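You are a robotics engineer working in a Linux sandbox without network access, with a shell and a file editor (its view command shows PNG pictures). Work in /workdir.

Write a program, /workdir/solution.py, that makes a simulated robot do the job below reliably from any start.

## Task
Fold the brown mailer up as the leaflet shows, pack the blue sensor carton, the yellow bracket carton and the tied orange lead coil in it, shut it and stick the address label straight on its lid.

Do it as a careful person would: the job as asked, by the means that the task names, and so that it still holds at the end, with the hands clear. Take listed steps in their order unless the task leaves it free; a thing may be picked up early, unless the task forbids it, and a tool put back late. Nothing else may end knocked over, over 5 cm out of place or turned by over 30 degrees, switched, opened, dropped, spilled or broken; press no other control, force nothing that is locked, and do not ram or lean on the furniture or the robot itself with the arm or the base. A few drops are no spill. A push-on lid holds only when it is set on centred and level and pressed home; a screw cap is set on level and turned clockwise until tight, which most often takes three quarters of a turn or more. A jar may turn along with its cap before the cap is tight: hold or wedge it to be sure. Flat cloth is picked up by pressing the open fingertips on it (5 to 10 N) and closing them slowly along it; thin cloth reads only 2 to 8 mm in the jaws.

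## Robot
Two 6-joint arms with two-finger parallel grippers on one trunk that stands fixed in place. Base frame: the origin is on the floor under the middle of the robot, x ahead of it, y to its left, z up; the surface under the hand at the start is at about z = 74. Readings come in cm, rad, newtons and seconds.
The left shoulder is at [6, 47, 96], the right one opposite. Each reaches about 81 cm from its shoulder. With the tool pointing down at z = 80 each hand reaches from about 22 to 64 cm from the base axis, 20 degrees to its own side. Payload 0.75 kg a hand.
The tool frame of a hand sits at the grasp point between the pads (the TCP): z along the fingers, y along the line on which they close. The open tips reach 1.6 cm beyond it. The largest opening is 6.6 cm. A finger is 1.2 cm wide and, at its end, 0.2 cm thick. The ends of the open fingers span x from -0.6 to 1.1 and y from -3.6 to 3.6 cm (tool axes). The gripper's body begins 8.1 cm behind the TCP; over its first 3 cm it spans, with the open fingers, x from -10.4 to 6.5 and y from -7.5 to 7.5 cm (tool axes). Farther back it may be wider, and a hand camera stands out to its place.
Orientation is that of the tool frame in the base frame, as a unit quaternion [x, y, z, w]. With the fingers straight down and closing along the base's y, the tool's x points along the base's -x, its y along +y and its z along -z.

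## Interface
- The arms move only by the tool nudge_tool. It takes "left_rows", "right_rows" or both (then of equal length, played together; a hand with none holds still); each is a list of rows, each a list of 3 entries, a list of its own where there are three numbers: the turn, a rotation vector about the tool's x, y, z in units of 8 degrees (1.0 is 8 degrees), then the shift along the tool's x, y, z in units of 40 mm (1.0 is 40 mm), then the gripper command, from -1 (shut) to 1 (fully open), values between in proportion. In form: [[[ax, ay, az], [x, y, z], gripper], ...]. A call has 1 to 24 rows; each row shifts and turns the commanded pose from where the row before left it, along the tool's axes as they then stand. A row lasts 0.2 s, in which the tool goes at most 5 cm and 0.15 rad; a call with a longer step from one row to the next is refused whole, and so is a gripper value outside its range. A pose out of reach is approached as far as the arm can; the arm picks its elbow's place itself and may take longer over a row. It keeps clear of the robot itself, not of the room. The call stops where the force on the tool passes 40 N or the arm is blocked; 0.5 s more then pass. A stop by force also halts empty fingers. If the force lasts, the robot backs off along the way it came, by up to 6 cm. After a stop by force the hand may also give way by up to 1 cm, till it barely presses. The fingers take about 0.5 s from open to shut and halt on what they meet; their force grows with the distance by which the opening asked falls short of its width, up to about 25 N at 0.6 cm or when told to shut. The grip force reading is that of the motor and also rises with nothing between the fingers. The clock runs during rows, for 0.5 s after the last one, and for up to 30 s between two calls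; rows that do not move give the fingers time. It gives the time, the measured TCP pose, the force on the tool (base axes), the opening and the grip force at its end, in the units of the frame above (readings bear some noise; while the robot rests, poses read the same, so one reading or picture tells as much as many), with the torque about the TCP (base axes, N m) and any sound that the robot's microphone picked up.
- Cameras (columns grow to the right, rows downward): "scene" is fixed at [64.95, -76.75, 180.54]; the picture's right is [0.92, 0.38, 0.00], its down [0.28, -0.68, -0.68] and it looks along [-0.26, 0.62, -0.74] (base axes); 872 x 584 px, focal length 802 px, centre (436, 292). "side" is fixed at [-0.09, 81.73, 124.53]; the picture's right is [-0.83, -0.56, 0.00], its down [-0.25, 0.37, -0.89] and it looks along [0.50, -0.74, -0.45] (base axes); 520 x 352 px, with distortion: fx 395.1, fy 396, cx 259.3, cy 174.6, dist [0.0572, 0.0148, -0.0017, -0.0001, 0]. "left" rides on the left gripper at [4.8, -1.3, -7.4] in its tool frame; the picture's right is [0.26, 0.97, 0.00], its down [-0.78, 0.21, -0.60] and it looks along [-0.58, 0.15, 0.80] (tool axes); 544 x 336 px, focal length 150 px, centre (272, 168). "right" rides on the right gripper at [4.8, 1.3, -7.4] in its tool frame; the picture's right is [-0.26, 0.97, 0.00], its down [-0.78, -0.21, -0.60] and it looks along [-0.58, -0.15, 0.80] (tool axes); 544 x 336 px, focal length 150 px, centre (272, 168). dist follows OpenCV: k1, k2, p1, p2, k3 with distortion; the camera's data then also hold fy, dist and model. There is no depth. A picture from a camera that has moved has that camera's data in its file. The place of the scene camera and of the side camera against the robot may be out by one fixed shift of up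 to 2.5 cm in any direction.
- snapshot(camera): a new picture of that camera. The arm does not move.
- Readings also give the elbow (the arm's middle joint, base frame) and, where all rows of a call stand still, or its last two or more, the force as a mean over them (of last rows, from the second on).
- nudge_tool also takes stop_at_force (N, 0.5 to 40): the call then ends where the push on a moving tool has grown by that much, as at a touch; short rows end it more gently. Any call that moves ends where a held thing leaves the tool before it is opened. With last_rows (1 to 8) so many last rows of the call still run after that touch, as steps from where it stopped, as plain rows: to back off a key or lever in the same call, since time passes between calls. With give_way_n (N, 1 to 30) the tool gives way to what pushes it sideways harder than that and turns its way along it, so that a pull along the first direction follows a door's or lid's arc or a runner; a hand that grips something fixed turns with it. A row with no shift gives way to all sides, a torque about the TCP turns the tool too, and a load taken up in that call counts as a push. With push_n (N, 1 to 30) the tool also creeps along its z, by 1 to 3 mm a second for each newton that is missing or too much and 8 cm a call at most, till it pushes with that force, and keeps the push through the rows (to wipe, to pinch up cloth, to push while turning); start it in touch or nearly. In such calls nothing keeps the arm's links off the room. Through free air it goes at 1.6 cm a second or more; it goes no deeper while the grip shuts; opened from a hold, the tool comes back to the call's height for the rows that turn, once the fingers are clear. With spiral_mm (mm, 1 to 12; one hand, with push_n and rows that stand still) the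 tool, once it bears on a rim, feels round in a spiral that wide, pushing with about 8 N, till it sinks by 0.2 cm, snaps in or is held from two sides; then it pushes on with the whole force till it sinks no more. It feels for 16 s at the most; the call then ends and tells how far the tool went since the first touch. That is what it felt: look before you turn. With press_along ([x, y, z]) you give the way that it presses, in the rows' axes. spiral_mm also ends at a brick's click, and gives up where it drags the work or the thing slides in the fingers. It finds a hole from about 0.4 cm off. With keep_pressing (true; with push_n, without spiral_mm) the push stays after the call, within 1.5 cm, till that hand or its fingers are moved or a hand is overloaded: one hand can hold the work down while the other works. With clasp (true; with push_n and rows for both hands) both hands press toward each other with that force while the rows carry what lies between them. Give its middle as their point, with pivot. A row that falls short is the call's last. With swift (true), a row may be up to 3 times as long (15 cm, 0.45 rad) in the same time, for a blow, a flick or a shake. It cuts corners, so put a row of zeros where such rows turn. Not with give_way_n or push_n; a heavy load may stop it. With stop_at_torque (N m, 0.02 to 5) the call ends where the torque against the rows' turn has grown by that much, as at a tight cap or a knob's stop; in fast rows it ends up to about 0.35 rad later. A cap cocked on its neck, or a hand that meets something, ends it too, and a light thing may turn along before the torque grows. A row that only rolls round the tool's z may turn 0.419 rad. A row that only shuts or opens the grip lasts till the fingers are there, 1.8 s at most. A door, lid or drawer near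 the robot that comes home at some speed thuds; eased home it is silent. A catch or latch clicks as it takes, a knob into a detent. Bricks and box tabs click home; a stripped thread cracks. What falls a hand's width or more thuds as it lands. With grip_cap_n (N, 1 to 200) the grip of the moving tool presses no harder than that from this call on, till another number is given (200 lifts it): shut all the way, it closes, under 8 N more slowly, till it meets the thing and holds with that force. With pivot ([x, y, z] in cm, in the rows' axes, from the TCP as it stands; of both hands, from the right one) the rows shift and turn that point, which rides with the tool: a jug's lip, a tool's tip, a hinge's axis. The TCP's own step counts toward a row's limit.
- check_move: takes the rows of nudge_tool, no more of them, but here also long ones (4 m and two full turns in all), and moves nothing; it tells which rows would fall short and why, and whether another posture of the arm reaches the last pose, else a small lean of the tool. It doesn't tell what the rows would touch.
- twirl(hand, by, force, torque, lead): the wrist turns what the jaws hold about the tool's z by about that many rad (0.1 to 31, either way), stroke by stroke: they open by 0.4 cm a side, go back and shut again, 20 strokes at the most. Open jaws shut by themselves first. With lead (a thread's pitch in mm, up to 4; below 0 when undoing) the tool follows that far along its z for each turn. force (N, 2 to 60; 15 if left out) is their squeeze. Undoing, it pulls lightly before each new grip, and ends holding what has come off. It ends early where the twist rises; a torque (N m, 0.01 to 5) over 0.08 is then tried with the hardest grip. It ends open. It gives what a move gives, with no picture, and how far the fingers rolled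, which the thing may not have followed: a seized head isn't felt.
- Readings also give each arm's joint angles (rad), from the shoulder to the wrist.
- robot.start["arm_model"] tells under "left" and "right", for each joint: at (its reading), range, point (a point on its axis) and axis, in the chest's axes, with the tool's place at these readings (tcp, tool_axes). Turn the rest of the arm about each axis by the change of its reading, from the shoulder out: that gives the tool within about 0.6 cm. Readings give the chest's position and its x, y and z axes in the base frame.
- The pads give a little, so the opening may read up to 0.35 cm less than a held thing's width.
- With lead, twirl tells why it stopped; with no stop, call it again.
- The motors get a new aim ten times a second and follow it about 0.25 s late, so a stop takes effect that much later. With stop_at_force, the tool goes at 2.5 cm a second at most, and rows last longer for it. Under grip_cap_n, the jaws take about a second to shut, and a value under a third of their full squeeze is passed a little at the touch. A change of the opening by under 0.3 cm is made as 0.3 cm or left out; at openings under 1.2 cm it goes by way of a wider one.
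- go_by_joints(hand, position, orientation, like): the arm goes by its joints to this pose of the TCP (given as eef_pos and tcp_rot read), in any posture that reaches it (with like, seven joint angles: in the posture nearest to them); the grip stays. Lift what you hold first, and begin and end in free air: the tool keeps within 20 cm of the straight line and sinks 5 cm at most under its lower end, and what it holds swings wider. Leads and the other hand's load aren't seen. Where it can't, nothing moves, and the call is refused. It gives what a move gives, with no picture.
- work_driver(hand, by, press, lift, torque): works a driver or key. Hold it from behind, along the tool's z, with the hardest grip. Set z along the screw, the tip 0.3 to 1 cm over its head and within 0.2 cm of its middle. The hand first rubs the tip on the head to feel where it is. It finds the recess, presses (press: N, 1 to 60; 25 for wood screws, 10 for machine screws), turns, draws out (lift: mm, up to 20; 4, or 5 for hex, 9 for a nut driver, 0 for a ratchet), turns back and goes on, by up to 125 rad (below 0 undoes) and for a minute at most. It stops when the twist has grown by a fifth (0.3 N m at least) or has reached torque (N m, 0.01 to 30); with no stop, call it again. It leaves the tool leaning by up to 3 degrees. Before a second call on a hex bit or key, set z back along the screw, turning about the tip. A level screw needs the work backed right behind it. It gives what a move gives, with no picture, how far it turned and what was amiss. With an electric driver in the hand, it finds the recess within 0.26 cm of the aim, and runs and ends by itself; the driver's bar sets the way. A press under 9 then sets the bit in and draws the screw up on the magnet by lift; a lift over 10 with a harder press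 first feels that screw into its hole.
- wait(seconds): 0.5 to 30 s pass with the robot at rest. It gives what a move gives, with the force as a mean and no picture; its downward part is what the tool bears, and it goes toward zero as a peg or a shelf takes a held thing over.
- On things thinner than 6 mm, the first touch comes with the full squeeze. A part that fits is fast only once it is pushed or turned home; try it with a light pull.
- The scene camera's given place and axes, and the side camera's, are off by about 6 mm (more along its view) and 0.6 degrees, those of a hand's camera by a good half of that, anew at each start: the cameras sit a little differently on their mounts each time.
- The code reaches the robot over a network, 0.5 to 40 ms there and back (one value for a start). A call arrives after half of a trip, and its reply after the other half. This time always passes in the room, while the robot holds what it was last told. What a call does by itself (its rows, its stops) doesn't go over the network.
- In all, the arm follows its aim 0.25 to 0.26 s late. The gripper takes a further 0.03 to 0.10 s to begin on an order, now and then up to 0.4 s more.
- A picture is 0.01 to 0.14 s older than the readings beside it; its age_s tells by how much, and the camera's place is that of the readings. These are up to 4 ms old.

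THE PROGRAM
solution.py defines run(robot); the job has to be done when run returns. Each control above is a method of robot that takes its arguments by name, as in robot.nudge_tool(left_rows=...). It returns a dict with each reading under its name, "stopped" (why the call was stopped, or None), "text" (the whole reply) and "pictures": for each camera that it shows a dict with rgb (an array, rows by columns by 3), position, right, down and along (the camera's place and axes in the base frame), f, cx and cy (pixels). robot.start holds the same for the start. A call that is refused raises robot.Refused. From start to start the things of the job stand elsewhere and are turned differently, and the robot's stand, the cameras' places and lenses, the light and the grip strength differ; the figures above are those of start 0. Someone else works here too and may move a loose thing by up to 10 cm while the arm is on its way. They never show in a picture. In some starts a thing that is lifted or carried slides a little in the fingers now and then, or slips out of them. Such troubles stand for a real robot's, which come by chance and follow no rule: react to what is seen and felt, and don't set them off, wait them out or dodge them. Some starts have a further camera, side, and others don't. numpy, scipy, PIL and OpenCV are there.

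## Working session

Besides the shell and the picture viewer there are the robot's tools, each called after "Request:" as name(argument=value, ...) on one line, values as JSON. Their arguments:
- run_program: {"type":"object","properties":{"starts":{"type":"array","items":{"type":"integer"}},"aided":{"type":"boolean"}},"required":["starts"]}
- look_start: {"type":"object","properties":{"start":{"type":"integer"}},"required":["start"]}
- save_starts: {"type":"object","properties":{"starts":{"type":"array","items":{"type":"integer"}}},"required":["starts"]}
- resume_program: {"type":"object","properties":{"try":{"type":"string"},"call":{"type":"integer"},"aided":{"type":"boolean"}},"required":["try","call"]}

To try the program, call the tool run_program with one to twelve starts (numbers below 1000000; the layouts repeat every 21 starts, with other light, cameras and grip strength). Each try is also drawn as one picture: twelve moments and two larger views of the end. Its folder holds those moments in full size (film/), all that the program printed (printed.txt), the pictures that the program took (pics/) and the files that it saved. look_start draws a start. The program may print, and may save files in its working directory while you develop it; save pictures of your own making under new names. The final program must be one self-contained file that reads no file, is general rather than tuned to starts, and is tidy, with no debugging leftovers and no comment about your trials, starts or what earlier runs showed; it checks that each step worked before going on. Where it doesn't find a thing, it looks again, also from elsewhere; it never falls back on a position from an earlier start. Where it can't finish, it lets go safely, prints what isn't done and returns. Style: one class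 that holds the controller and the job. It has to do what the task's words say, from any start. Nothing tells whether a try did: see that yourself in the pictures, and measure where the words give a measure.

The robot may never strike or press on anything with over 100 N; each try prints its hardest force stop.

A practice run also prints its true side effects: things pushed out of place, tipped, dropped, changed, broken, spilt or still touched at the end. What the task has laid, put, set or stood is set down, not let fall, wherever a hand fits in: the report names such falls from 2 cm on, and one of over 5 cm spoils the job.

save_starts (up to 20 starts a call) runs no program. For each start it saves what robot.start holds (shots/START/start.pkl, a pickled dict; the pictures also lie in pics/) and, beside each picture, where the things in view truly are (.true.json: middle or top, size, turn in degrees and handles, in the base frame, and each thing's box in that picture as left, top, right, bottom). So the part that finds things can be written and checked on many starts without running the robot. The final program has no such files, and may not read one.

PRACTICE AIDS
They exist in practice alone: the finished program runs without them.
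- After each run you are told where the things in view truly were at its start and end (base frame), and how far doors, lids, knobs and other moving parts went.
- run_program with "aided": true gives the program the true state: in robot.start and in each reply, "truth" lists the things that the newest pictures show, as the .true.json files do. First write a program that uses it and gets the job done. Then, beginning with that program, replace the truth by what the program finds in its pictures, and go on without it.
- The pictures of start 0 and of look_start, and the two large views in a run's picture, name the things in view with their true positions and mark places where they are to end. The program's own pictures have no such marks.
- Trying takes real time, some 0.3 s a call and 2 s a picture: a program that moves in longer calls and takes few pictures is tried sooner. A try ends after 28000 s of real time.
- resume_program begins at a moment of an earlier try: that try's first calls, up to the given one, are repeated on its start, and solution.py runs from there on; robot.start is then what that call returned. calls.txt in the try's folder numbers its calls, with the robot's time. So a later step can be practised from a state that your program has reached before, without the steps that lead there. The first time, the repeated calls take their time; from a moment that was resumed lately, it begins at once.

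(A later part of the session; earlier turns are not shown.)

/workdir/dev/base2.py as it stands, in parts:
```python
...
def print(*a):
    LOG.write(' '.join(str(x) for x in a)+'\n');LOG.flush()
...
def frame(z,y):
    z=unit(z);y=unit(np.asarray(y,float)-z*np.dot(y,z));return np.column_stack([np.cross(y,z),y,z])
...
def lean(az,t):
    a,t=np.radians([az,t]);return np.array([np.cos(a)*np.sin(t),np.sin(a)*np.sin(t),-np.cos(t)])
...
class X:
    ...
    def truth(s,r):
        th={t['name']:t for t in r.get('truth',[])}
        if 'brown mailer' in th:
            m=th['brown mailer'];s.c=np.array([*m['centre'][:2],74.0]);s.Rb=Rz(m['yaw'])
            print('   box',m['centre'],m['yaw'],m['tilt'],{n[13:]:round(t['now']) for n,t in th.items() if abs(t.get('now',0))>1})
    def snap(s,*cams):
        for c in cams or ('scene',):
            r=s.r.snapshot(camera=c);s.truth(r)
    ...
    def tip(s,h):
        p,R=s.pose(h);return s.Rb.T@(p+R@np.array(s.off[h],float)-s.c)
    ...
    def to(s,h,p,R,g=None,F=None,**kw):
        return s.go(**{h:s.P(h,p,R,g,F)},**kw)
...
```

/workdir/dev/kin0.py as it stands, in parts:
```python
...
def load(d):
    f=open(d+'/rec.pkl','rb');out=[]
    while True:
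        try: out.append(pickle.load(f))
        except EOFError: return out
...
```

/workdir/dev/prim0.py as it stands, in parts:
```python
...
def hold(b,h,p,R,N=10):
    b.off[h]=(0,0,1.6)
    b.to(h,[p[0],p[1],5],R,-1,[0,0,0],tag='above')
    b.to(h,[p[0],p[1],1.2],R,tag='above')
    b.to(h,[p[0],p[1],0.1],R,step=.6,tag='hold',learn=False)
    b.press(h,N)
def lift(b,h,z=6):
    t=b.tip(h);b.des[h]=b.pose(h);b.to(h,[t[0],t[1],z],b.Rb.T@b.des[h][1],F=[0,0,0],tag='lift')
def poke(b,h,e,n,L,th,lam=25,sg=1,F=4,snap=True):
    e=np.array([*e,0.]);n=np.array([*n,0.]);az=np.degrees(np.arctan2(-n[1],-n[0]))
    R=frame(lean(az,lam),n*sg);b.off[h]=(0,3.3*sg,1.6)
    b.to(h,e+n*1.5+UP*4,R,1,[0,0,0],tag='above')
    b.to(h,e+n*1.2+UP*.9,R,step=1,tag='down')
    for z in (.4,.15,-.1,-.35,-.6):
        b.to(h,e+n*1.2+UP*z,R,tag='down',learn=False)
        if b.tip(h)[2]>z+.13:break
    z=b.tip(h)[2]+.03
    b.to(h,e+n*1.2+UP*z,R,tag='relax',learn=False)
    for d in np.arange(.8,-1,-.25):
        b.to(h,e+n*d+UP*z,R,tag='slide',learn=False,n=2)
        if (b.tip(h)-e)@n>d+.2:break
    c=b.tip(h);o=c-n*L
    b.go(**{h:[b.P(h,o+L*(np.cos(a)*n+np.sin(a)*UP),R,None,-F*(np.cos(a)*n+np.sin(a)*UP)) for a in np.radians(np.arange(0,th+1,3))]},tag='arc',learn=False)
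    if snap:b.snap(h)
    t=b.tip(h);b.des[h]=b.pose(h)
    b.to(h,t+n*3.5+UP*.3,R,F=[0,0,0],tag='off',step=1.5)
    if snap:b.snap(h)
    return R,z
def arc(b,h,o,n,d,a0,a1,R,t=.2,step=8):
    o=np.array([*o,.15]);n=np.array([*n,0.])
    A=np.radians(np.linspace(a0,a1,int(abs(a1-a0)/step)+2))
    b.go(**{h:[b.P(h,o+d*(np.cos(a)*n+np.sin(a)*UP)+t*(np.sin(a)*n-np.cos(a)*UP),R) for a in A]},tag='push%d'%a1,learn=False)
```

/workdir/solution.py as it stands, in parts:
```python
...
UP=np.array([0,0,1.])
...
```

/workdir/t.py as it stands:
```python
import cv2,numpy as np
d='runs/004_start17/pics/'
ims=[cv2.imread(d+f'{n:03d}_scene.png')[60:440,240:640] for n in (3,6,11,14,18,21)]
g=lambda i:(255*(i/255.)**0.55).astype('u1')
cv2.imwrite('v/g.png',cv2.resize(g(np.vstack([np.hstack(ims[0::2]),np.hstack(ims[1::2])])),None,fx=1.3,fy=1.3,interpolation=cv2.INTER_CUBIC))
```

View /workdir/v/s.png

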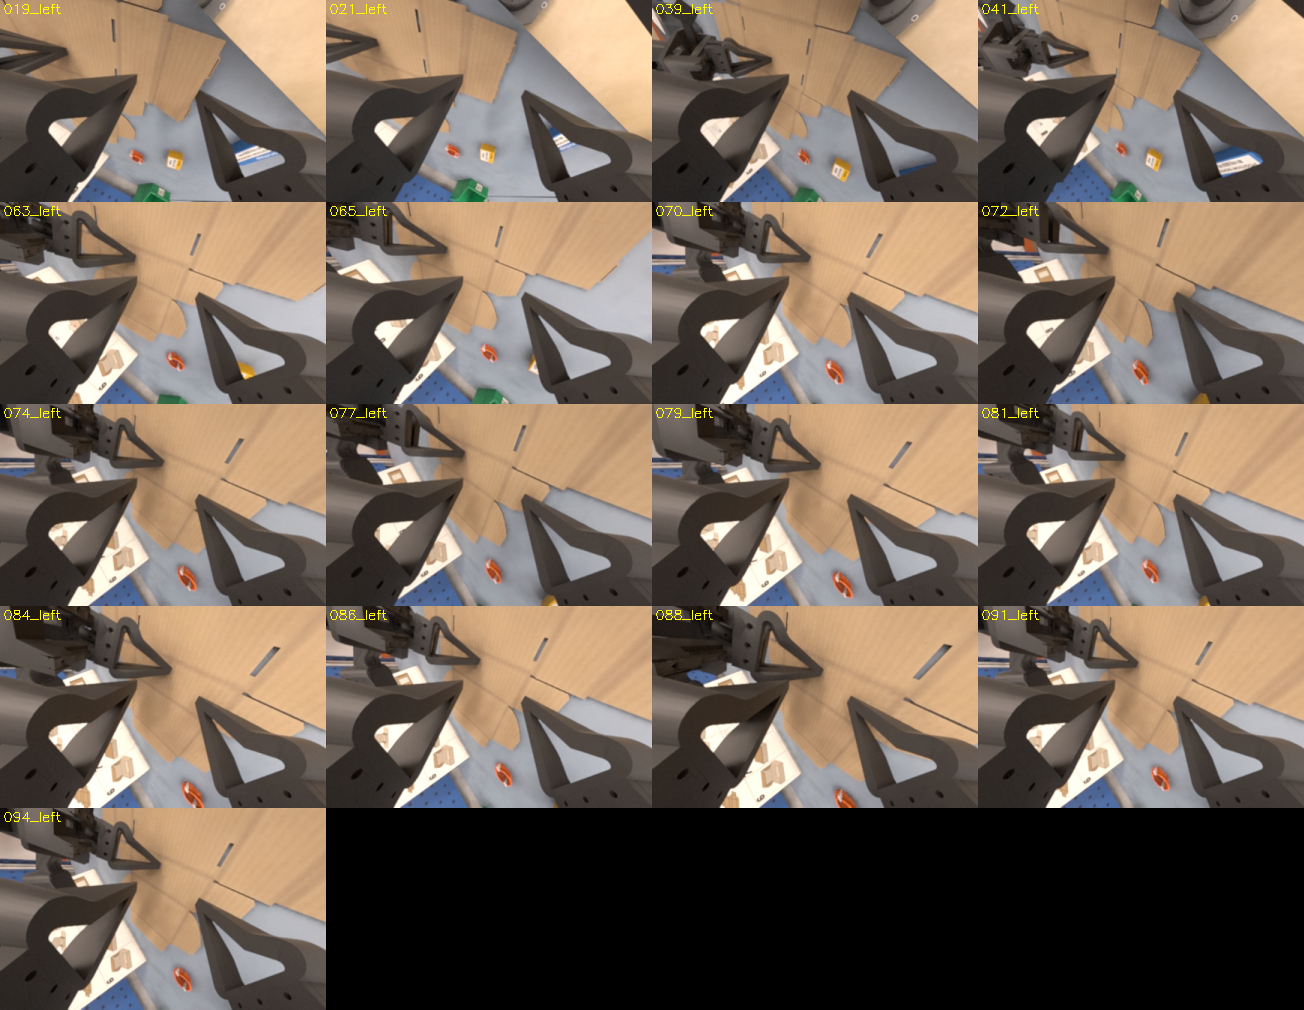

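```bash
cd /workdir/dev; python3 - <<'E'
s=open('prim0.py').read()
s=s.replace("for z in (.4,.15,-.1,-.35,-.6):","for z in (.2,-.05,-.3,-.55):").replace("if b.tip(h)[2]>z+.13:break","if b.tip(h)[2]>z+.13 and b.last[h+'_force'][2]>6:break")
open('prim0.py','w').write(s)
E
cat > e6.py <<'E'
def run(robot):
    b=X(robot);b.truth(robot.start)
    hold(b,'right',[0,7],frame(lean(160,35),[-1,0,0]),20)
    R,z=poke(b,'left',[-14,8],[-1,0],5,75,lam=20,F=9)
    R=frame(lean(0,40),[-1,0,0])
    b.to('left',[-15.5,8,z+.5],R);b.to('left',[-13,8,z+.5],R)
    for a0,a in ((10,90),(40,110),(60,130),(70,150),(90,170)):
        arc(b,'left',[-9,8],[-1,0],4,a0,a,R);b.snap('left')
        arc(b,'left',[-9,8],[-1,0],4,a,a-70,R,step=15);b.snap('left')
    b.r.wait(seconds=30);b.snap('left')
    lift(b,'left',9);lift(b,'right')
    hold(b,'right',[0,0],frame(lean(180,35),[-1,0,0]),20)
    R,z=poke(b,'left',[-21.25,0],[-1,0],5.5,75,lam=20,F=9)
E
cat base2.py prim0.py e6.py > ../solution.py
```

```text
(no output)
```

Request:
run_program(starts=[17], aided=true)

```text
start 17: the program crashed; ended at 80 s after 44 calls; force stops 0; side effects: pk box back is still touched; picture: runs/010_start17/film.png
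truly, at the start (base frame, cm): brown mailer middle [34.4, 3.7, 74.1], turned -70.0 degrees; blue sensor carton middle [29.4, 38.1, 74.9], turned 10.0 degrees; brown mailer inside top [34.8, 3.9, 74.3], turned -70.0 degrees; yellow bracket carton middle [45.1, 34.3, 74.9], turned 33.0 degrees; tied orange lead coil middle [55.9, 27.4, 74.8], turned -127.0 degrees; address label middle [49.5, -32.8, 81.5], turned -90.0 degrees; brown mailer right outer wall middle [38.7, -7.8, 74.1], turned to -0.0 degrees (shut 90.0, open 0.0); brown mailer front wall middle [26.4, 0.8, 74.1], turned to 0.0 degrees (shut 90.0, open 0.0); brown mailer right front ear middle [30.5, -10.0, 74.1], turned to -0.0 degrees (shut 90.0, open 0.0); brown mailer back wall middle [42.4, 6.7, 74.1], turned to -0.0 degrees (shut 90.0, open 0.0); brown mailer right wall top middle [39.8, -10.8, 74.1], turned to 0.0 degrees (shut 90.0, open 0.0); brown mailer right back ear middle [46.3, -4.1, 74.1], turned to 0.0 degrees (shut 90.0, open 0.0); brown mailer right inner wall middle [40.9, -13.8, 74.1], turned to 0.0 degrees (shut 90.0, open 0.0); brown mailer left outer wall middle [30.1, 15.2, 74.1], turned to -0.0 degrees (shut 90.0, open 0.0); brown mailer left front ear middle [22.5, 11.6, 74.1], turned to -0.0 degrees (shut 90.0, open 0.0); brown mailer lid middle [50.3, 9.6, 74.1], turned to -0.0 degrees (shut 90.0, open 0.0)
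truly, at the end (base frame, cm): brown mailer middle [34.5, 3.7, 74.2], turned -70.0 degrees; blue sensor carton middle [29.4, 38.1, 74.9], turned 10.0 degrees; brown mailer inside top [34.9, 3.8, 74.3], turned -70.0 degrees; yellow bracket carton middle [45.1, 34.3, 74.9], turned 33.0 degrees; tied orange lead coil middle [55.9, 27.4, 74.8], turned -127.0 degrees; address label middle [49.5, -32.8, 81.5], turned -90.0 degrees; brown mailer back wall middle [42.6, 6.6, 74.1], turned to 0.1 degrees (shut 90.0, open 0.0); brown mailer left back ear middle [39.4, 15.0, 76.6], turned to 89.5 degrees (shut 90.0, open 0.0); brown mailer lid middle [50.5, 9.5, 74.1], turned to -0.0 degrees (shut 90.0, open 0.0); brown mailer right back ear middle [46.4, -4.2, 74.2], turned to 0.0 degrees (shut 90.0, open 0.0); brown mailer right outer wall middle [38.7, -7.8, 74.2], turned to 0.0 degrees (shut 90.0, open 0.0); brown mailer right lid wing middle [54.1, -0.2, 74.2], turned to 0.0 degrees (shut 90.0, open 0.0); brown mailer left outer wall middle [30.3, 15.2, 74.2], turned to 0.0 degrees (shut 90.0, open 0.0); brown mailer left lid wing middle [47.0, 19.2, 74.2], turned to 0.1 degrees (shut 90.0, open 0.0); brown mailer front wall middle [26.5, 0.8, 74.2], turned to -0.0 degrees (shut 90.0, open 0.0); brown mailer right wall top middle [39.9, -10.9, 74.2], turned to -0.0 degrees (shut 90.0, open 0.0)
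truly, parts that move: brown mailer right outer wall turns from 90 (shut) to 0 (open) degrees: -0 at the start, -0 to -0 on the way, 0 at the end; brown mailer front wall turns from 90 (shut) to 0 (open) degrees: 0 at the start, 0 to 0 on the way, -0 at the end; brown mailer right front ear turns from 90 (shut) to 0 (open) degrees: -0 at the start, -0 to -0 on the way, -0 at the end; brown mailer back wall turns from 90 (shut) to 0 (open) degrees: -0 at the start, -0 to 0.1 on the way, 0.1 at the end; brown mailer right wall top turns from 90 (shut) to 0 (open) degrees: 0 at the start, 0 to 0 on the way, -0 at the end; brown mailer right back ear turns from 90 (shut) to 0 (open) degrees: 0 at the start, 0 to 0 on the way, 0 at the end; brown mailer right inner wall turns from 90 (shut) to 0 (open) degrees: 0 at the start, 0 to 0 on the way, 0 at the end; brown mailer left outer wall turns from 90 (shut) to 0 (open) degrees: -0 at the start, -0 to -0 on the way, 0 at the end
Traceback (most recent call last):
  File "solution.py", line 169, in run
    lift(b,'left',9);lift(b,'right')
                     ~~~~^^^^^^^^^^^
  File "solution.py", line 134, in lift
    t=b.tip(h);b.des[h]=b.pose(h);b.to(h,[t[0],t[1],z],b.Rb.T@b.des[h][1],F=[0,0,0],tag='lift')
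                                  ~~~~^^^^^^^^^^^^^^^^^^^^^^^^^^^^^^^^^^^^^^^^^^^^^^^^^^^^^^^^^
  File "solution.py", line 123, in to
    return s.go(**{h:s.P(h,p,R,g,F)},**kw)
           ~~~~^^^^^^^^^^^^^^^^^^^^^^^^^^^
  File "solution.py", line 78, in go
    return s.play(paths,tag,learn,**kw)
           ~~~~~~^^^^^^^^^^^^^^^^^^^^^^
  File "solution.py", line 92, in play
    s.last=s.r.nudge_tool(**{h+'_rows':r[i:i+24] for h,r in rows.items()},**kw)
           ~~~~~~~~~~~~~~^^^^^^^^^^^^^^^^^^^^^^^^^^^^^^^^^^^^^^^^^^^^^^^^^^^^^^
  File "solution.py", line 15, in f
    out=getattr(s._r,n)(**kw);s._put(n,kw,out);return out
Refused: row 1 steps farther than a row can; nothing moved
```

```bash
cd /workdir; d=$(ls -d runs/* | tail -1); grep -v "^above\|^down" $d/log.txt | cut -c1-150
```

```text
   box [34.4, 3.7, 74.1] -70.0 0 {}
hold     t=3.9 r tip[-0.1   7.    0.34] err[-0.09 -0.01  0.24] F[ 3.12 -5.18  5.1 ] gap 0.0 
press    t=4.8 r tip[-0.11  7.02  0.3 ] err[ 0.    0.04 -0.05] F[-0.89  2.24 19.2 ] gap 0.0 
relax    t=11.1 l tip[-15.19   8.07   0.15] err[ 0.01  0.05 -0.03] F[1.3 2.4 0.4] gap 6.59 
slide    t=12.1 l tip[-14.71   8.09   0.21] err[0.09 0.08 0.04] F[-3.81 -1.7   1.1 ] gap 6.59 
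slide    t=13.1 l tip[-14.51   8.15   0.19] err[0.04 0.14 0.01] F[-4.17 -0.93  1.5 ] gap 6.59 
slide    t=14.0 l tip[-14.49   8.14   0.15] err[-0.18  0.13 -0.04] F[-8.87 -1.56  7.  ] gap 6.59 
slide    t=15.0 l tip[-14.48   8.13   0.15] err[-0.4   0.13 -0.06] F[-10.14  -3.01   6.3 ] gap 6.59 
arc      t=21.3 l tip[-11.36   8.26   4.86] err[-0.54  0.15 -0.17] F[-11.12  -1.59  14.8 ] gap 6.59 
   box [34.5, 3.7, 74.2] -70.0 0 {'left back ear': 64}
off      t=22.4 l tip[-14.97   8.23   4.91] err[-0.07  0.07 -0.25] F[ 3.82  2.02 -1.5 ] gap 6.59 
   box [34.5, 3.7, 74.2] -70.0 0 {'left back ear': 29}
         t=23.8 l tip[-15.39   8.1    0.91] err[0.12 0.07 0.23] F[ 1.26 -0.03  1.7 ] gap 6.59 
         t=24.6 l tip[-12.92   7.93   0.75] err[ 0.09 -0.09  0.07] F[-2.54 -1.42  0.8 ] gap 6.59 
push90   t=27.5 l tip[-9.4   8.11  3.96] err[-0.19  0.1  -0.2 ] F[-4.55 -2.28  1.3 ] gap 6.59 
   box [34.5, 3.7, 74.2] -70.0 0 {'left back ear': 88}
push20   t=29.4 l tip[-12.84   8.     1.31] err[ 0.   -0.03 -0.03] F[1.08 0.03 1.  ] gap 6.59 
   box [34.5, 3.7, 74.2] -70.0 0 {'left back ear': 43}
push110  t=32.0 l tip[-8.02  8.2   3.79] err[-0.19  0.17 -0.19] F[-4.38 -0.64  1.8 ] gap 6.59 
   box [34.5, 3.7, 74.2] -70.0 0 {'left back ear': 109}
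push40   t=33.8 l tip[-12.3    8.05   2.49] err[-0.1   0.05 -0.08] F[ 0.73 -0.05  1.3 ] gap 6.59 
   box [34.5, 3.7, 74.2] -70.0 0 {'left back ear': 54}
push130  t=36.4 l tip[-6.72  8.18  3.16] err[-0.11  0.18 -0.19] F[-3.62 -0.6   0.2 ] gap 6.59 
   box [34.5, 3.7, 74.2] -70.0 0 {'left back ear': 131}
push60   t=38.4 l tip[-11.26   8.07   3.37] err[-0.08  0.08 -0.14] F[ 3.77  2.46 -2.5 ] gap 6.59 
   box [34.5, 3.7, 74.2] -70.0 0 {'left back ear': 66}
push150  t=41.4 l tip[-5.81  8.17  2.11] err[-0.16  0.16 -0.22] F[-3.3  -0.29  2.2 ] gap 6.59 
   box [34.5, 3.7, 74.2] -70.0 0 {'left back ear': 153}
push80   t=43.2 l tip[-9.92  8.06  3.74] err[-0.03  0.06 -0.31] F[ 2.97  2.01 -2.  ] gap 6.59 
   box [34.5, 3.7, 74.2] -70.0 0 {'left back ear': 80}
push170  t=46.1 l tip[-5.1   8.25  1.05] err[-0.    0.24  0.  ] F[-4.92 -1.83  5.8 ] gap 6.59 
   box [34.5, 3.7, 74.2] -70.0 0 {'left back ear': 172}
push100  t=47.9 l tip[-8.55  8.01  3.82] err[-0.02  0.01 -0.31] F[ 3.24  2.76 -1.6 ] gap 6.59 
   box [34.5, 3.7, 74.2] -70.0 0 {'left back ear': 102}
   box [34.5, 3.7, 74.2] -70.0 0 {'left back ear': 98}
lift     t=79.5 l tip[-8.6   8.12  8.71] err[-0.03  0.12 -0.3 ] F[-0.4   0.36 -2.3 ] gap 6.59 
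```

```bash
cd /workdir/dev; cat kin0.py fitflat.py; cat t.py | head -60; python3 - <<'E'
from PIL import Image
im=Image.new('RGB',(290*7,194*3))
for i in range(21): im.paste(Image.open(f'/workdir/shots/{i}/pics/000_scene.png').resize((290,194),Image.LANCZOS),((i%7)*290,(i//7)*194))
im.save('/workdir/v/s.png')
E
```

```text
import numpy as np,pickle,glob
from scipy.spatial.transform import Rotation as Rot
np.set_printoptions(precision=3,suppress=True,linewidth=170)
def rz(a): c,s=np.cos(a),np.sin(a);return np.array([[c,-s,0],[s,c,0],[0,0,1.]])
def ry(a): c,s=np.cos(a),np.sin(a);return np.array([[c,0,s],[0,1.,0],[-s,0,c]])
L=[5.955,30.,30.,19.97]
def fk(h,q,L=L):
    p=np.array([6,47 if h=='left' else -47,96.]);R=rz(q[0]);P=[p,p];A=[R[:,2],R[:,1]]
    R=R@ry(q[1]);p=p+R@[L[0],0,L[1]];P.append(p);A.append(R[:,1])
    R=R@ry(q[2]);p=p+R@[0,0,L[2]];P.append(p);A.append(R[:,2])
    R=R@rz(q[3]);P.append(p);A.append(R[:,1])
    R=R@ry(q[4]);P.append(p);A.append(R[:,2])
    p=p+R[:,2]*L[3];R=R@rz(q[5])
    J=np.array([np.r_[np.cross(a,p-o)/100,a] for a,o in zip(A,P)]).T
    return p,R,J
def getq(o,h):
    q=np.array(o[h+'_joint angles'])[[0,1,3,4,5,6]]
    return q*([-1,1,1,-1,1,-1] if h=='left' else 1)
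def ik(h,p,R,q):
    q=q.copy()
    for i in range(6):
        a,A,J=fk(h,q);q+=np.linalg.solve(J,np.r_[(p-a)/100,Rot.from_matrix(R@A.T).as_rotvec()])
    return q
def load(d):
    f=open(d+'/rec.pkl','rb');out=[]
    while True:
        try: out.append(pickle.load(f))
        except EOFError: return out
def pose(o,h): return np.array(o[h+'_eef_pos']),Rot.from_quat(o[h+'_tcp_rot']).as_matrix()
from kin0 import *
import cv2,json,sys
from scipy.optimize import least_squares
from scipy.ndimage import map_coordinates
HALF=[(0,-10.35),(.7,-10.65),(1,-11.36),(9,-11.36),(9,-11.2),(11.6,-11.0),(14,-9.6),(14,-6.3),(13.7,-5.9),(14,-5.65),(15.13,-5.65),(15.13,-5.35),(21.25,-5.05),(21.25,-4),(21.65,-3.8),(21.65,-2.2),(21.25,-2),(21.25,2),(21.65,2.2),(21.65,3.8),(21.25,4),(21.25,5.05),(15.13,5.35),(15.13,5.65),(14,5.65),(13.7,5.9),(14,6.3),(14,9.6),(11.6,11),(9,11.2),(8.3,11.55),(9.3,12),(10.4,12.9),(11.5,14.2),(12.4,15.8),(13,17.4),(13,20.2),(8.2,21.8),(8.2,22.42),(7.7,22.42),(7.7,26),(7.3,27.1),(6.1,27.7),(0,27.7)]
OUT=np.array(HALF+[(-u,v) for u,v in HALF[-2:0:-1]])
def samples(step=.4):
    P=[];N=[]
    for a,b in zip(OUT,np.roll(OUT,-1,0)):
        L=np.linalg.norm(b-a)
        if L<1.2: continue
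        for t in np.arange(.3,L-.29,step): P.append(a+(b-a)*t/L);N.append([(b-a)[1]/L,-(b-a)[0]/L])
    return np.array(P),np.array(N)
SP,SN=samples()
def cam(f):
    j=json.load(open(f[:-4]+'.json'));R=np.array([j['right'],j['down'],j['along']]).T
    U,_,V=np.linalg.svd(R)
    return np.array(j['position']),U@V,j
def proj(P,p,R,j):
    X=(P-p)@R;z=np.maximum(X[:,2],.5)
    return np.c_[X[:,0]/z*j['f']+j['cx']-.5,X[:,1]/z*j['f']+j['cy']-.5],X[:,2]
def fit(f,c,yaw):
    im=cv2.imread(f).astype('f4');p0,R0,j=cam(f)
    br=cv2.GaussianBlur(np.log((im[...,2]+20)/(im[...,0]+20)),(0,0),.8)
    dark=cv2.dilate((cv2.GaussianBlur(im.max(2),(0,0),1.5)<85).astype('u1'),np.ones((5,5)))
    Rb=rz(np.radians(yaw));W=np.c_[SP,SP[:,0]*0+.3]@Rb.T+c;Nw=np.c_[SN,SN[:,0]*0]@Rb.T
    away=((p0-W)*Nw).sum(1)>0;W[away,2]-=.15
    x=np.zeros(6);ap=lambda x:(p0+x[:3],Rot.from_rotvec(x[3:]).as_matrix()@R0)
    for rng in (22,16,10,6,4,3,3):
        p,R=ap(x);uv,z=proj(W,p,R,j);t=proj(W+.05*np.c_[-Nw[:,1],Nw[:,0],Nw[:,2]],p,R,j)[0]-uv
        n=np.c_[t[:,1],-t[:,0]];n/=np.linalg.norm(n,axis=1)[:,None]+1e-9;n*=np.sign((n*(proj(W+.05*Nw,p,R,j)[0]-uv)).sum(1))[:,None]
        s=np.arange(-rng-1,rng+1.01,.25);Q=uv[:,None]+n[:,None]*s[None,:,None]
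        v=map_coordinates(br,[Q[...,1],Q[...,0]],order=1,mode='nearest');g=v[:,:-8]-v[:,8:]
        k=g.argmax(1);e=uv+n*s[4:-4][k][:,None]
        ok=(z>2)&(uv[:,0]>3)&(uv[:,0]<540)&(uv[:,1]>3)&(uv[:,1]<332)&(g.max(1)>.15)
        ok&=dark[np.clip(e[:,1].astype(int),0,335),np.clip(e[:,0].astype(int),0,543)]==0
        if ok.sum()<30: return None
        res=lambda x:np.r_[((proj(W[ok],*ap(x),j)[0]-e[ok])*n[ok]).sum(1),x[:3]*.3]
        r=least_squares(res,x,loss='cauchy',f_scale=max(.5,rng/5));x=r.x
    return x,ok.sum(),np.median(np.abs(r.fun)),ap(x),j
if __name__=='__main__':
  out=[]
  for d,c,yaw in (('../runs/007_start17',[34.4,3.7,74],-70),('../runs/007_start7',[37.7,-5.7,74],-111)):
    rec=load(d);rec=[r for r in rec if r[0]!='start']
    for h in('left','right'):
        fs=sorted(glob.glob(d+f'/pics/*_{h}.png'))[1:];big=[rec[i][2] for i in range(0,len(rec),9)]
        for f,o in zip(fs,big):
            r=fit(f,np.array(c),yaw)
            if r is None or r[1]<90 or r[2]>.5: continue
            x,n,m,(p,R),j=r;p0,R0,_=cam(f);tp,tR=pose(o,h);tip=tp+tR[:,2]*1.6
            dtip=p+R@R0.T@(tip-p0)-tip
            print(d[-2:],h[0],n,'%.2f'%m,'tip',np.round(dtip,2),'rot',np.round(np.degrees(x[3:]),1),'tool',np.round(tR.T@np.degrees(x[3:]),1),'q',np.round(getq(o,h),1))
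            out.append((d,h,f,getq(o,h),tp,tR,p0,R0,p,R,n))
  pickle.dump(out,open('camfit.pkl','wb'))
from kin0 import *
from scipy.optimize import least_squares
D=pickle.load(open('camfit.pkl','rb'))
def chain(h,q):
    p=np.array([6,47 if h=='left' else -47,96.]);R=rz(q[0])@ry(q[1]);e=p+R@[L[0],0,L[1]];R2=R@ry(q[2]);w=e+R2[:,2]*30
    return p,e,w
def grav(h,q):
    p,R,J=fk(h,q);s,e,w=chain(h,q);g=np.array([0,0,-1.]);A=J[3:].T
    ms=[((s+e)/2,8,2),((e+w)/2,7,3),(p-R[:,2]*11-R[:,0]*1,8,6)];O=[s,s,e,w,w,w]
    return np.array([sum(A[j]@np.cross(c-O[j],g*m)/100 for c,m,k in ms if j<k) for j in range(6)])
for d in sorted({x[0] for x in D}):
  rec=load(d)
  for h in('left','right'):
    S=[x for x in D if x[0]==d and x[1]==h]
    def res(x,mode,raw=False):
        out=[]
        for _,_,f,q,tp,tR,p0,R0,p,R,n in S:
            q=ik(h,tp,tR,q);cp=tR.T@(p0-tp);cR=tR.T@R0
            dq=x[:6].copy()
            if mode>=1: dq+=grav(h,q)*x[12:18]
            a,A,_=fk(h,q+dq)
            if mode>=2: a=a+x[18:21]
            P=a+A@(cp+x[6:9]);Q=A@Rot.from_rotvec(x[9:12]).as_matrix()@cR
            rv=Rot.from_matrix(R@Q.T).as_rotvec();lev=tp+tR[:,2]*1.6-p0
            out.append(np.r_[p-P+np.cross(rv,lev),np.degrees(rv)*.3])
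        if raw: return np.array(out)
        return np.r_[np.ravel(out),x[:6]/.03*.1,x[6:9]/.4*.1,x[9:12]/.006*.1,x[12:18]/.01*.1,x[18:]/1*.1]
    for mode in(0,1,2):
        r=least_squares(res,np.zeros(21),args=(mode,),loss='soft_l1',f_scale=.15);e=res(r.x,mode,True)
        print(d[-2:],h,mode,'rms',np.round(np.sqrt((e**2).mean(0))/[1,1,1,.3,.3,.3],2),'dq',np.round(np.degrees(r.x[:6]),1),'cam',np.round(r.x[6:9],2),np.round(r.x[12:18]*1e3,0) if mode else '',np.round(r.x[18:],1) if mode>1 else '')
import json
for s in range(0,21,3):
    d=pickle.load(open(f'../shots/{s}/start.pkl','rb'));o=[]
    for h in('left','right'):
        p,R=pose(d,h);c=d['pictures'][h];o+=[np.round(R.T@(c['position']-p),2),np.round(R.T@c['along'],2),c['f'],c['rgb'].shape[:2],'dist' in c]
    print(s,*o)
```

View /workdir/v/s.png

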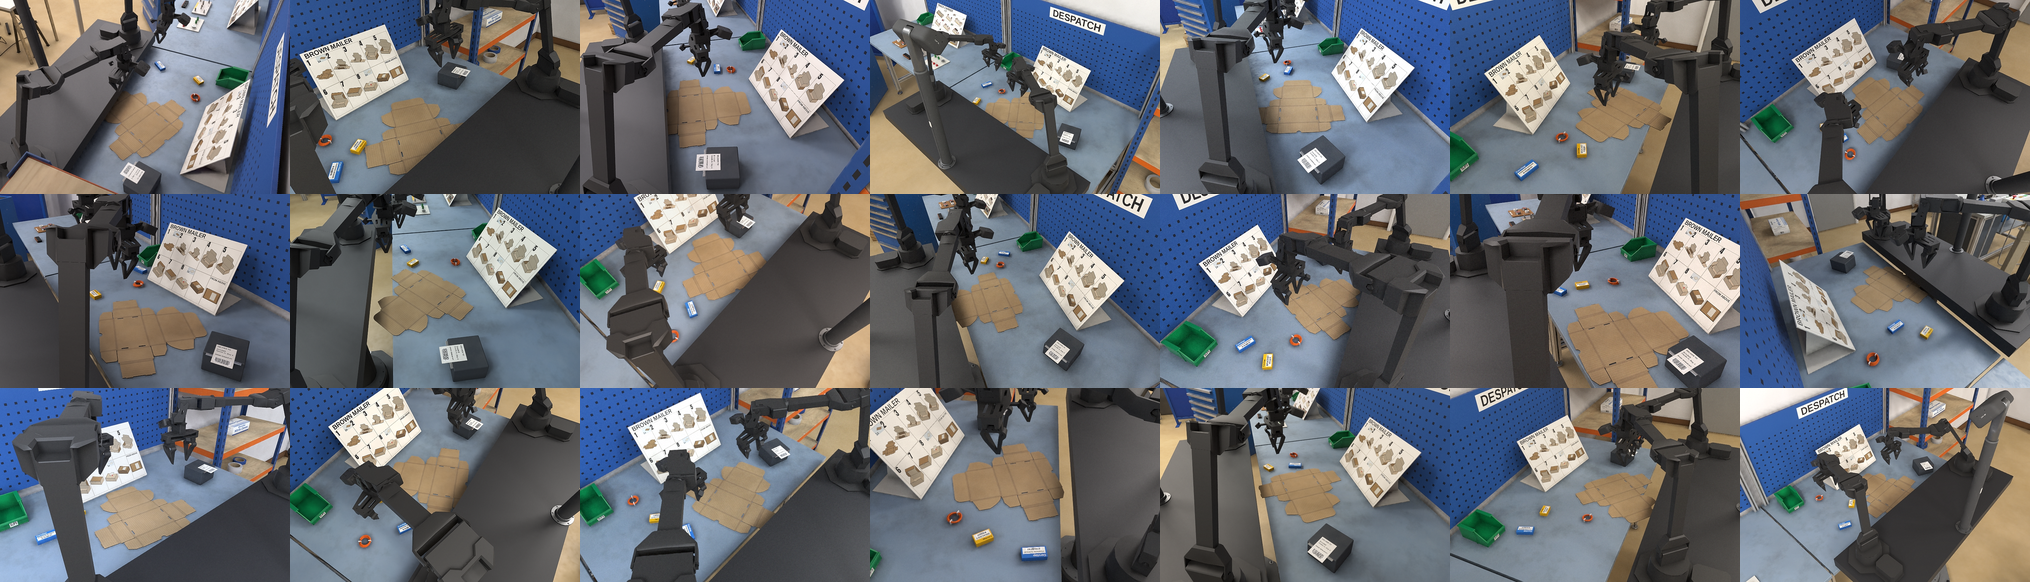

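```bash
cd /workdir/dev; python3 t.py; python3 - <<'E'
import pickle,numpy as np
d=pickle.load(open('/workdir/shots/17/start.pkl','rb'))
print(d['arm_model']['left']['range'],d['arm_model']['right']['range'])
print([k for k in d])
E
```

```text
17 left 0 rms [0.07 0.14 0.16 0.63 0.39 0.21] dq [-0.5  0.6 -1.1  0.1  0.2 -0.6] cam [-0.27 -0.55  0.36]  
17 left 1 rms [0.07 0.13 0.16 0.65 0.38 0.21] dq [-0.5  0.1 -0.6  0.1  0.2 -0.6] cam [-0.27 -0.54  0.39] [-0.  2. -2.  1.  2. -0.] 
17 left 2 rms [0.05 0.13 0.18 0.47 0.26 0.15] dq [ 0.5  0.9 -1.   0.1  0.1  0.4] cam [-0.2  -0.37  0.39] [-0.  1.  0.  7. -3. -0.] [-0.4 -0.8  0.5]
17 right 0 rms [0.13 0.13 0.12 0.27 0.38 0.18] dq [ 0.2 -0.4  0.5  0.8 -1.   0.5] cam [ 0.38  0.04 -0.53]  
17 right 1 rms [0.13 0.13 0.12 0.27 0.37 0.19] dq [ 0.2 -0.5  0.1  0.8 -1.1  0.5] cam [ 0.36  0.03 -0.54] [ 0.  0.  3.  1.  0. -1.] 
17 right 2 rms [0.1  0.05 0.12 0.2  0.27 0.14] dq [-0.9  0.2 -0.4  0.8 -0.9 -0.3] cam [ 0.18 -0.07 -0.64] [-0. -0.  2.  1. -2.  0.] [-0.9  0.5  0. ]
t7 left 0 rms [0.17 0.1  0.19 0.49 0.44 0.22] dq [-0.8  0.4 -0.4  1.1  0.7 -2.2] cam [ 0.32  0.25 -0.  ]  
t7 left 1 rms [0.15 0.1  0.19 0.48 0.44 0.22] dq [-0.8  0.5 -1.6  1.1  0.6 -2.3] cam [ 0.3   0.28 -0.01] [ 0. -0.  7.  2.  9. -0.] 
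t7 left 2 rms [0.09 0.11 0.19 0.25 0.3  0.11] dq [ 0.6 -0.3 -0.6  1.2  0.8 -1. ] cam [ 0.28  0.39 -0.02] [-0.  1.  5.  9. -0.  0.] [-0.5 -1.1  0. ]
t7 right 0 rms [0.1  0.14 0.08 0.36 0.36 0.14] dq [-0.5 -0.7  0.6  2.5 -0.9 -0.8] cam [-0.34  0.03  0.14]  
t7 right 1 rms [0.1  0.14 0.07 0.37 0.35 0.15] dq [-0.5 -0.5 -0.4  2.5 -0.9 -0.7] cam [-0.34  0.04  0.15] [-0. -1.  6. -0.  6. -0.] 
t7 right 2 rms [0.11 0.14 0.07 0.36 0.34 0.15] dq [-0.5 -1.3  0.1  2.4 -0.9 -0.7] cam [-0.33  0.05  0.09] [ 0.  0.  6.  1.  5. -0.] [ 0.2  0.2 -0.1]
0 [ 4.78 -1.32 -7.35] [-0.58  0.15  0.8 ] 149.5 (336, 544) False [ 4.83  1.23 -7.44] [-0.58 -0.15  0.8 ] 149.5 (336, 544) False
3 [ 4.9  -1.32 -7.26] [-0.58  0.15  0.8 ] 149.5 (336, 544) False [ 4.93  1.29 -7.46] [-0.58 -0.15  0.8 ] 149.5 (336, 544) False
6 [ 4.84 -1.37 -7.33] [-0.58  0.15  0.8 ] 149.5 (336, 544) False [ 4.91  1.25 -7.39] [-0.58 -0.15  0.8 ] 149.5 (336, 544) False
9 [ 4.78 -1.27 -7.32] [-0.58  0.15  0.8 ] 149.5 (336, 544) False [ 4.79  1.26 -7.44] [-0.58 -0.15  0.8 ] 149.5 (336, 544) False
12 [ 4.78 -1.33 -7.33] [-0.58  0.15  0.8 ] 149.5 (336, 544) False [ 4.82  1.24 -7.44] [-0.58 -0.15  0.8 ] 149.5 (336, 544) False
15 [ 4.88 -1.22 -7.37] [-0.58  0.15  0.8 ] 149.5 (336, 544) False [ 4.81  1.34 -7.46] [-0.57 -0.15  0.8 ] 149.5 (336, 544) False
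18 [ 4.88 -1.34 -7.35] [-0.58  0.15  0.8 ] 149.5 (336, 544) False [ 4.92  1.28 -7.42] [-0.58 -0.15  0.8 ] 149.5 (336, 544) False
[[-3.05433, 3.05433], [-1.81514, 1.22173], [0.0, 0.0], [0.03491, 3.10669], [-3.05433, 3.05433], [-1.8326, 2.19911], [-3.05433, 3.05433]] [[-3.05433, 3.05433], [-1.81514, 1.22173], [0.0, 0.0], [0.03491, 3.10669], [-3.05433, 3.05433], [-1.8326, 2.19911], [-3.05433, 3.05433]]
['stopped', 'text', 'time', 'left_eef_pos', 'left_tcp_rot', 'left_force', 'left_ft_torque', 'left_finger_gap', 'left_finger_force', 'left_joint angles', 'left_elbow', 'right_eef_pos', 'right_tcp_rot', 'right_force', 'right_ft_torque', 'right_finger_gap', 'right_finger_force', 'right_joint angles', 'right_elbow', 'chest position', 'chest axes', 'pictures', 'arm_model']
```

```bash
cd /workdir/dev; cat > base3.py <<'E'
import numpy as np, cv2, pickle, time
from scipy.spatial.transform import Rotation as Rot
np.set_printoptions(precision=2,suppress=True,linewidth=160)
LOG=open('log.txt','w')
def print(*a):
    LOG.write(' '.join(str(x) for x in a)+'\n');LOG.flush()
class Rec:
    def __init__(s,r):
        s._r=r;s.start=r.start;s.Refused=r.Refused;s._f=open('rec.pkl','wb');s._put('start',{},r.start);s.n=0
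    def _put(s,n,kw,out):
        o={k:v for k,v in out.items() if k!='pictures'}
        pickle.dump((n,kw,o),s._f);s._f.flush()
    def __getattr__(s,n):
        def f(**kw):
            out=getattr(s._r,n)(**kw);s._put(n,kw,out);s.n+=1;return out
        return f
def unit(v):
    v=np.asarray(v,float);return v/np.linalg.norm(v)
def frame(z,y):
    z=unit(z);y=unit(np.asarray(y,float)-z*np.dot(y,z));return np.column_stack([np.cross(y,z),y,z])
def rz(a): c,s=np.cos(a),np.sin(a);return np.array([[c,-s,0],[s,c,0],[0,0,1.]])
def ry(a): c,s=np.cos(a),np.sin(a);return np.array([[c,0,s],[0,1.,0],[-s,0,c]])
def Rz(d): return rz(np.radians(d))
def lean(az,t):
    a,t=np.radians([az,t]);return np.array([np.cos(a)*np.sin(t),np.sin(a)*np.sin(t),-np.cos(t)])
KP=np.array([43,265,227,78,37,10.4]);UP=np.array([0,0,1.])
def fk(h,q):
    p=np.array([6,47 if h=='left' else -47,96.]);R=rz(q[0]);P=[p,p];A=[R[:,2],R[:,1]]
    R=R@ry(q[1]);p=p+R@[5.955,0,30];P.append(p);A.append(R[:,1])
    R=R@ry(q[2]);p=p+R[:,2]*30;P.append(p);A.append(R[:,2])
    R=R@rz(q[3]);P.append(p);A.append(R[:,1])
    R=R@ry(q[4]);P.append(p);A.append(R[:,2])
    p=p+R[:,2]*19.97;R=R@rz(q[5]);A=np.array(A)
    return p,R,np.vstack([np.cross(A,p-np.array(P)).T/100,A.T])
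def ik(h,p,R,q):
    q=q.copy()
    for i in range(30):
        a,A,J=fk(h,q);e=np.r_[(p-a)/100,Rot.from_matrix(R@A.T).as_rotvec()]
        if np.abs(e).max()<1e-5:break
        d=np.linalg.solve(J.T@J+1e-6*np.eye(6),J.T@e);q+=d*min(1,.3/np.abs(d).max())
    return q
class X:
    """way = dict(p=tip point, R, gap, F, k=which fingertip (-1,0,1)) in box frame"""
    def __init__(s,robot):
        s.r=Rec(robot);s.last=robot.start;s.cmd={};s.des={};s.dir={};s.lag={};s.dq={};s.db={}
        for h in('left','right'):
            s.dq[h]=np.zeros(6);s.db[h]=np.zeros(3);s.cmd[h]=s.read(h);s.dir[h]=np.zeros(6)
            s.lag[h]=np.array([[.006,.008,.008,.002,.002,.004],[-.006,-.008,-.008,-.002,-.002,-.004]])
            s.des[h]=(*s.pose(h),min(6.6,s.last[h+'_finger_gap']),np.zeros(3))
    def read(s,h):
        return np.array(s.last[h+'_eef_pos'],float),Rot.from_quat(s.last[h+'_tcp_rot']).as_matrix()
    def q(s,h):
        q=np.array(s.last[h+'_joint angles'])[[0,1,3,4,5,6]]*([-1,1,1,-1,1,-1] if h=='left' else 1)
        return ik(h,*s.read(h),q)
    def pose(s,h):
        p,R,_=fk(h,s.q(h)+s.dq[h]);return p+s.db[h],R
    def sync(s,h): s.des[h]=(*s.pose(h),*s.des[h][2:])
    def path(s,h,ways,step,n):
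        out=[]
        for w in ways:
            p0,R0,g0,F0=s.des[h];k=w.get('k',0);off=lambda g:np.array([0,k*max(g,0)/2,1.6])
            R=s.Rb@w['R'] if w.get('R') is not None else R0;g=w.get('gap',g0);F=s.Rb@np.array(w['F'],float) if 'F' in w else F0
            a=p0+R0@off(g0);b=s.c+s.Rb@np.array(w['p'],float) if 'p' in w else a
            rv=Rot.from_matrix(R0.T@R).as_rotvec()
            N=max(w.get('n',n),int(np.ceil(np.linalg.norm(b-a)/w.get('step',step))),int(np.ceil(np.linalg.norm(rv)/.11)),int(np.ceil(abs(g-g0)/1.7)))
            for t in np.arange(1,N+1)/N:
                Q=R0@Rot.from_rotvec(rv*t).as_matrix();gt=g0+(g-g0)*t;out.append((a+(b-a)*t-Q@off(gt),Q,gt,F0+(F-F0)*t))
            s.des[h]=out[-1]
        return out
    def go(s,step=3.0,n=1,tag='',learn=True,**kw):
        paths={h:s.path(h,w if isinstance(w,list) else [w],step,n) for h,w in [(h,kw.pop(h)) for h in('left','right') if h in kw]}
        N=max(map(len,paths.values()))
        paths={h:[P[min(len(P)-1,int((i+1)*len(P)/N-1e-9))] for i in range(N)] for h,P in paths.items()}
        cm={};info={}
        for h,P in paths.items():
            q=s.q(h);ref=q.copy();cm[h]=[(*s.cmd[h],0)];run=np.zeros(6)
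            for p,R,g,F in P:
                q=ik(h,p-s.db[h],R,q+s.dq[h])-s.dq[h];d=q-ref;m=np.abs(d)>.001
                if np.linalg.norm(fk(h,q+s.dq[h])[0]+s.db[h]-p)>.05: raise Exception(f'unreachable {tag} {h} {p}')
                nd=np.where(m,np.sign(d),s.dir[h]);run=np.where(nd==s.dir[h],run,0)+np.where(m,np.abs(d),0);s.dir[h]=nd;ref[m]=q[m]
                o=np.where(nd>0,s.lag[h][0],np.where(nd<0,s.lag[h][1],s.lag[h].mean(0)))
                qc=q+o+fk(h,q)[2][:3].T@F/KP;cm[h].append((*fk(h,qc)[:2],g))
            info[h]=(qc,run)
        rows={h:[] for h in cm};at={h:[] for h in cm}
        for i in range(N):
            rv={h:Rot.from_matrix(c[i][1].T@c[i+1][1]).as_rotvec() for h,c in cm.items()}
            m=int(max(max(np.linalg.norm(c[i+1][0]-c[i][0])/4.8,np.linalg.norm(rv[h])/.145) for h,c in cm.items()))+1
            for h,c in cm.items():
                d=(c[i+1][0]-c[i][0])/m;R=c[i][1]
                for j in range(m):
                    rows[h].append([list(rv[h]/m/np.radians(8)),list(R.T@d/4),float(np.clip(c[i+1][2]/3.3-1,-1,1))]);R=R@Rot.from_rotvec(rv[h]/m).as_matrix();at[h].append((c[i][0]+d*(j+1),R))
        for i in range(0,len(rows[h]),24):
            s.last=s.r.nudge_tool(**{h+'_rows':r[i:i+24] for h,r in rows.items()},**kw)
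            for h in rows: s.cmd[h]=at[h][i:i+24][-1]
            if s.last['stopped'] or any('reach' in k for k in s.last):
                print('!!!',s.last['stopped'],[(k,v) for k,v in s.last.items() if 'reach' in k]);learn=False
                for h in rows: s.cmd[h]=s.read(h);s.des[h]=(*s.pose(h),s.des[h][2],np.zeros(3))
                break
        for h in rows:
            if learn and not s.des[h][3].any():
                qc,run=info[h];e=qc-s.q(h)
                for j in range(6):
                    if run[j]>.01:
                        k=0 if s.dir[h][j]>0 else 1;d=np.clip(e[j]-s.lag[h][k,j],-.01,.01);s.lag[h][k,j]+=.6*d;s.lag[h][1-k,j]+=.3*d
        s.rep(rows,tag);return s.last
    def to(s,h,p=None,R=None,step=3.,n=1,tag='',learn=True,**w):
        if p is not None:w['p']=p
        return s.go(**{h:dict(R=R,**w)},step=step,n=n,tag=tag,learn=learn)
    def truth(s,r,tag=''):
        th={t['name']:t for t in r.get('truth',[])}
        if 'brown mailer' in th:
            m=th['brown mailer'];s.c=np.array([*m['centre'][:2],74.0]);s.Rb=Rz(m['yaw'])
            print('  #%d'%s.r.n,tag,m['centre'],m['yaw'],m['tilt'],{n[13:]:round(t['now']) for n,t in th.items() if abs(t.get('now',0))>1})
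    def snap(s,*cams,tag=''):
        for c in cams or ('scene',): s.truth(s.r.snapshot(camera=c),tag)
    def tip(s,h,k=0):
        p,R=s.pose(h);return s.Rb.T@(p+R@np.array([0,k*s.last[h+'_finger_gap']/2,1.6])-s.c)
    def rep(s,hs,tag):
        for h in hs:
            p,R=s.pose(h);c=s.des[h][0];snd=[v for k,v in s.last.items() if 'sound' in k or 'hear' in k]
            if tag or snd: print(f"{s.r.n} {tag:6s} t={s.last['time']:.0f} {h[0]} tip{s.tip(h)} err{s.Rb.T@(p-c)} F{np.round(s.Rb.T@np.array(s.last[h+'_force']))} gap {s.last[h+'_finger_gap']}",snd or '')
    def hold(s,h,p,R,N=18,z=.3):
        s.to(h,[p[0],p[1],z+5],R,gap=0,F=[0,0,0]);s.to(h,[p[0],p[1],z+.8],step=2)
        s.to(h,[p[0],p[1],z-.2],step=.5,learn=False);s.sync(h);s.to(h,F=[0,0,-N],n=2,tag='hold')
    def lift(s,h,z=8):
        s.sync(h);t=s.tip(h);s.go(**{h:[dict(F=[0,0,0],n=2),dict(p=[t[0],t[1],z])]})
    def poke(s,h,e,n,L,th,lam=20,k=1,F=9,gap=6.6):
        e=np.array([*e,0.]);n=np.array([*n,0.]);az=np.degrees(np.arctan2(-n[1],-n[0]));R=frame(lean(az,lam),n*k)
        s.to(h,e+n*1.2+UP*4,R,gap=gap,F=[0,0,0],k=k);s.to(h,e+n*1.0+UP*.8,step=1.5,k=k)
        for z in (0,-.25,-.5):
            s.to(h,e+n*1.0+UP*z,k=k,learn=False,step=.5)
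            if s.tip(h,k)[2]>z+.13 and s.last[h+'_force'][2]>6:break
        z=s.tip(h,k)[2]+.03
        s.go(**{h:[dict(p=e+n*1.+UP*z,k=k,n=2),dict(p=e+n*.2+UP*z,k=k,n=3)]},learn=False)
        for d in np.arange(-.1,-1,-.25):
            s.to(h,e+n*d+UP*z,k=k,learn=False,n=2)
            if (s.tip(h,k)-e)@n>d+.2:break
        c=s.tip(h,k);o=c-n*L;print('   poke contact',c-e,'z',z)
        s.go(**{h:[dict(p=o+L*(np.cos(a)*n+np.sin(a)*UP),k=k,F=-F*(np.cos(a)*n+np.sin(a)*UP)) for a in np.radians(np.r_[0,0,2,4,7,10:th+1:5])]},tag='arc',learn=False)
        s.sync(h);t=s.tip(h,k)
        s.go(**{h:[dict(F=[0,0,0],n=2),dict(p=t+n*3.5+UP*.3,k=k,step=1.5)]})
def SIDE(sg,l): return frame(lean(90+90*sg,l),[-1,0,0])
def cal17(b):
    b.db['left']=b.Rb@np.array([.45,0,-.15])
    for h in b.des:b.sync(h)
E
cat > e7.py <<'E'
def run(robot):
    b=X(robot);b.truth(robot.start);cal17(b);h='left'
    b.hold('right',[6,0],SIDE(1,35))
    b.poke(h,[-21.25,0],[-1,0],5.5,75);b.snap(h,tag='poked')
    b.to(h,[-22,0,3],SIDE(-1,38),gap=0);b.to(h,[-21.5,0,1])
    for p,l in (([-19.5,0,1.5],40),([-17.5,0,3.5],48),([-15,0,6],50),([-12,0,8],50),([-9,0,9],45),([-6.5,0,8],30),([-5.8,0,6.4],10)):
        b.to(h,p,SIDE(-1,l),step=1,learn=False);b.snap(h,tag=str(p))
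    b.to(h,[-5.8,0,6.4],SIDE(-1,0),gap=6,k=-1,n=5,learn=False);b.snap(h,tag='open')
    b.to(h,[-5.8,0,6.],SIDE(-1,25),gap=6,k=-1,n=5,learn=False);b.to(h,[-5.8,0,5.8],gap=4.3,k=-1,n=3,learn=False);b.snap(h,tag='straddle')
    b.to(h,[-9.7,0,2.5],SIDE(-1,0),gap=3.5,k=1,n=6,learn=False,tag='down');b.snap(h,tag='down')
    for g in(2.2,1.4,.9,0):
        b.to(h,[-9.6,0,2.5],gap=g,k=1,n=4,learn=False,tag='pinch');b.snap(h,tag='pinch')
    b.to(h,gap=3,n=3);b.lift(h,12);b.snap(h,'scene',tag='free')
E
cat base3.py e7.py > ../solution.py
```

```text
(no output)
```

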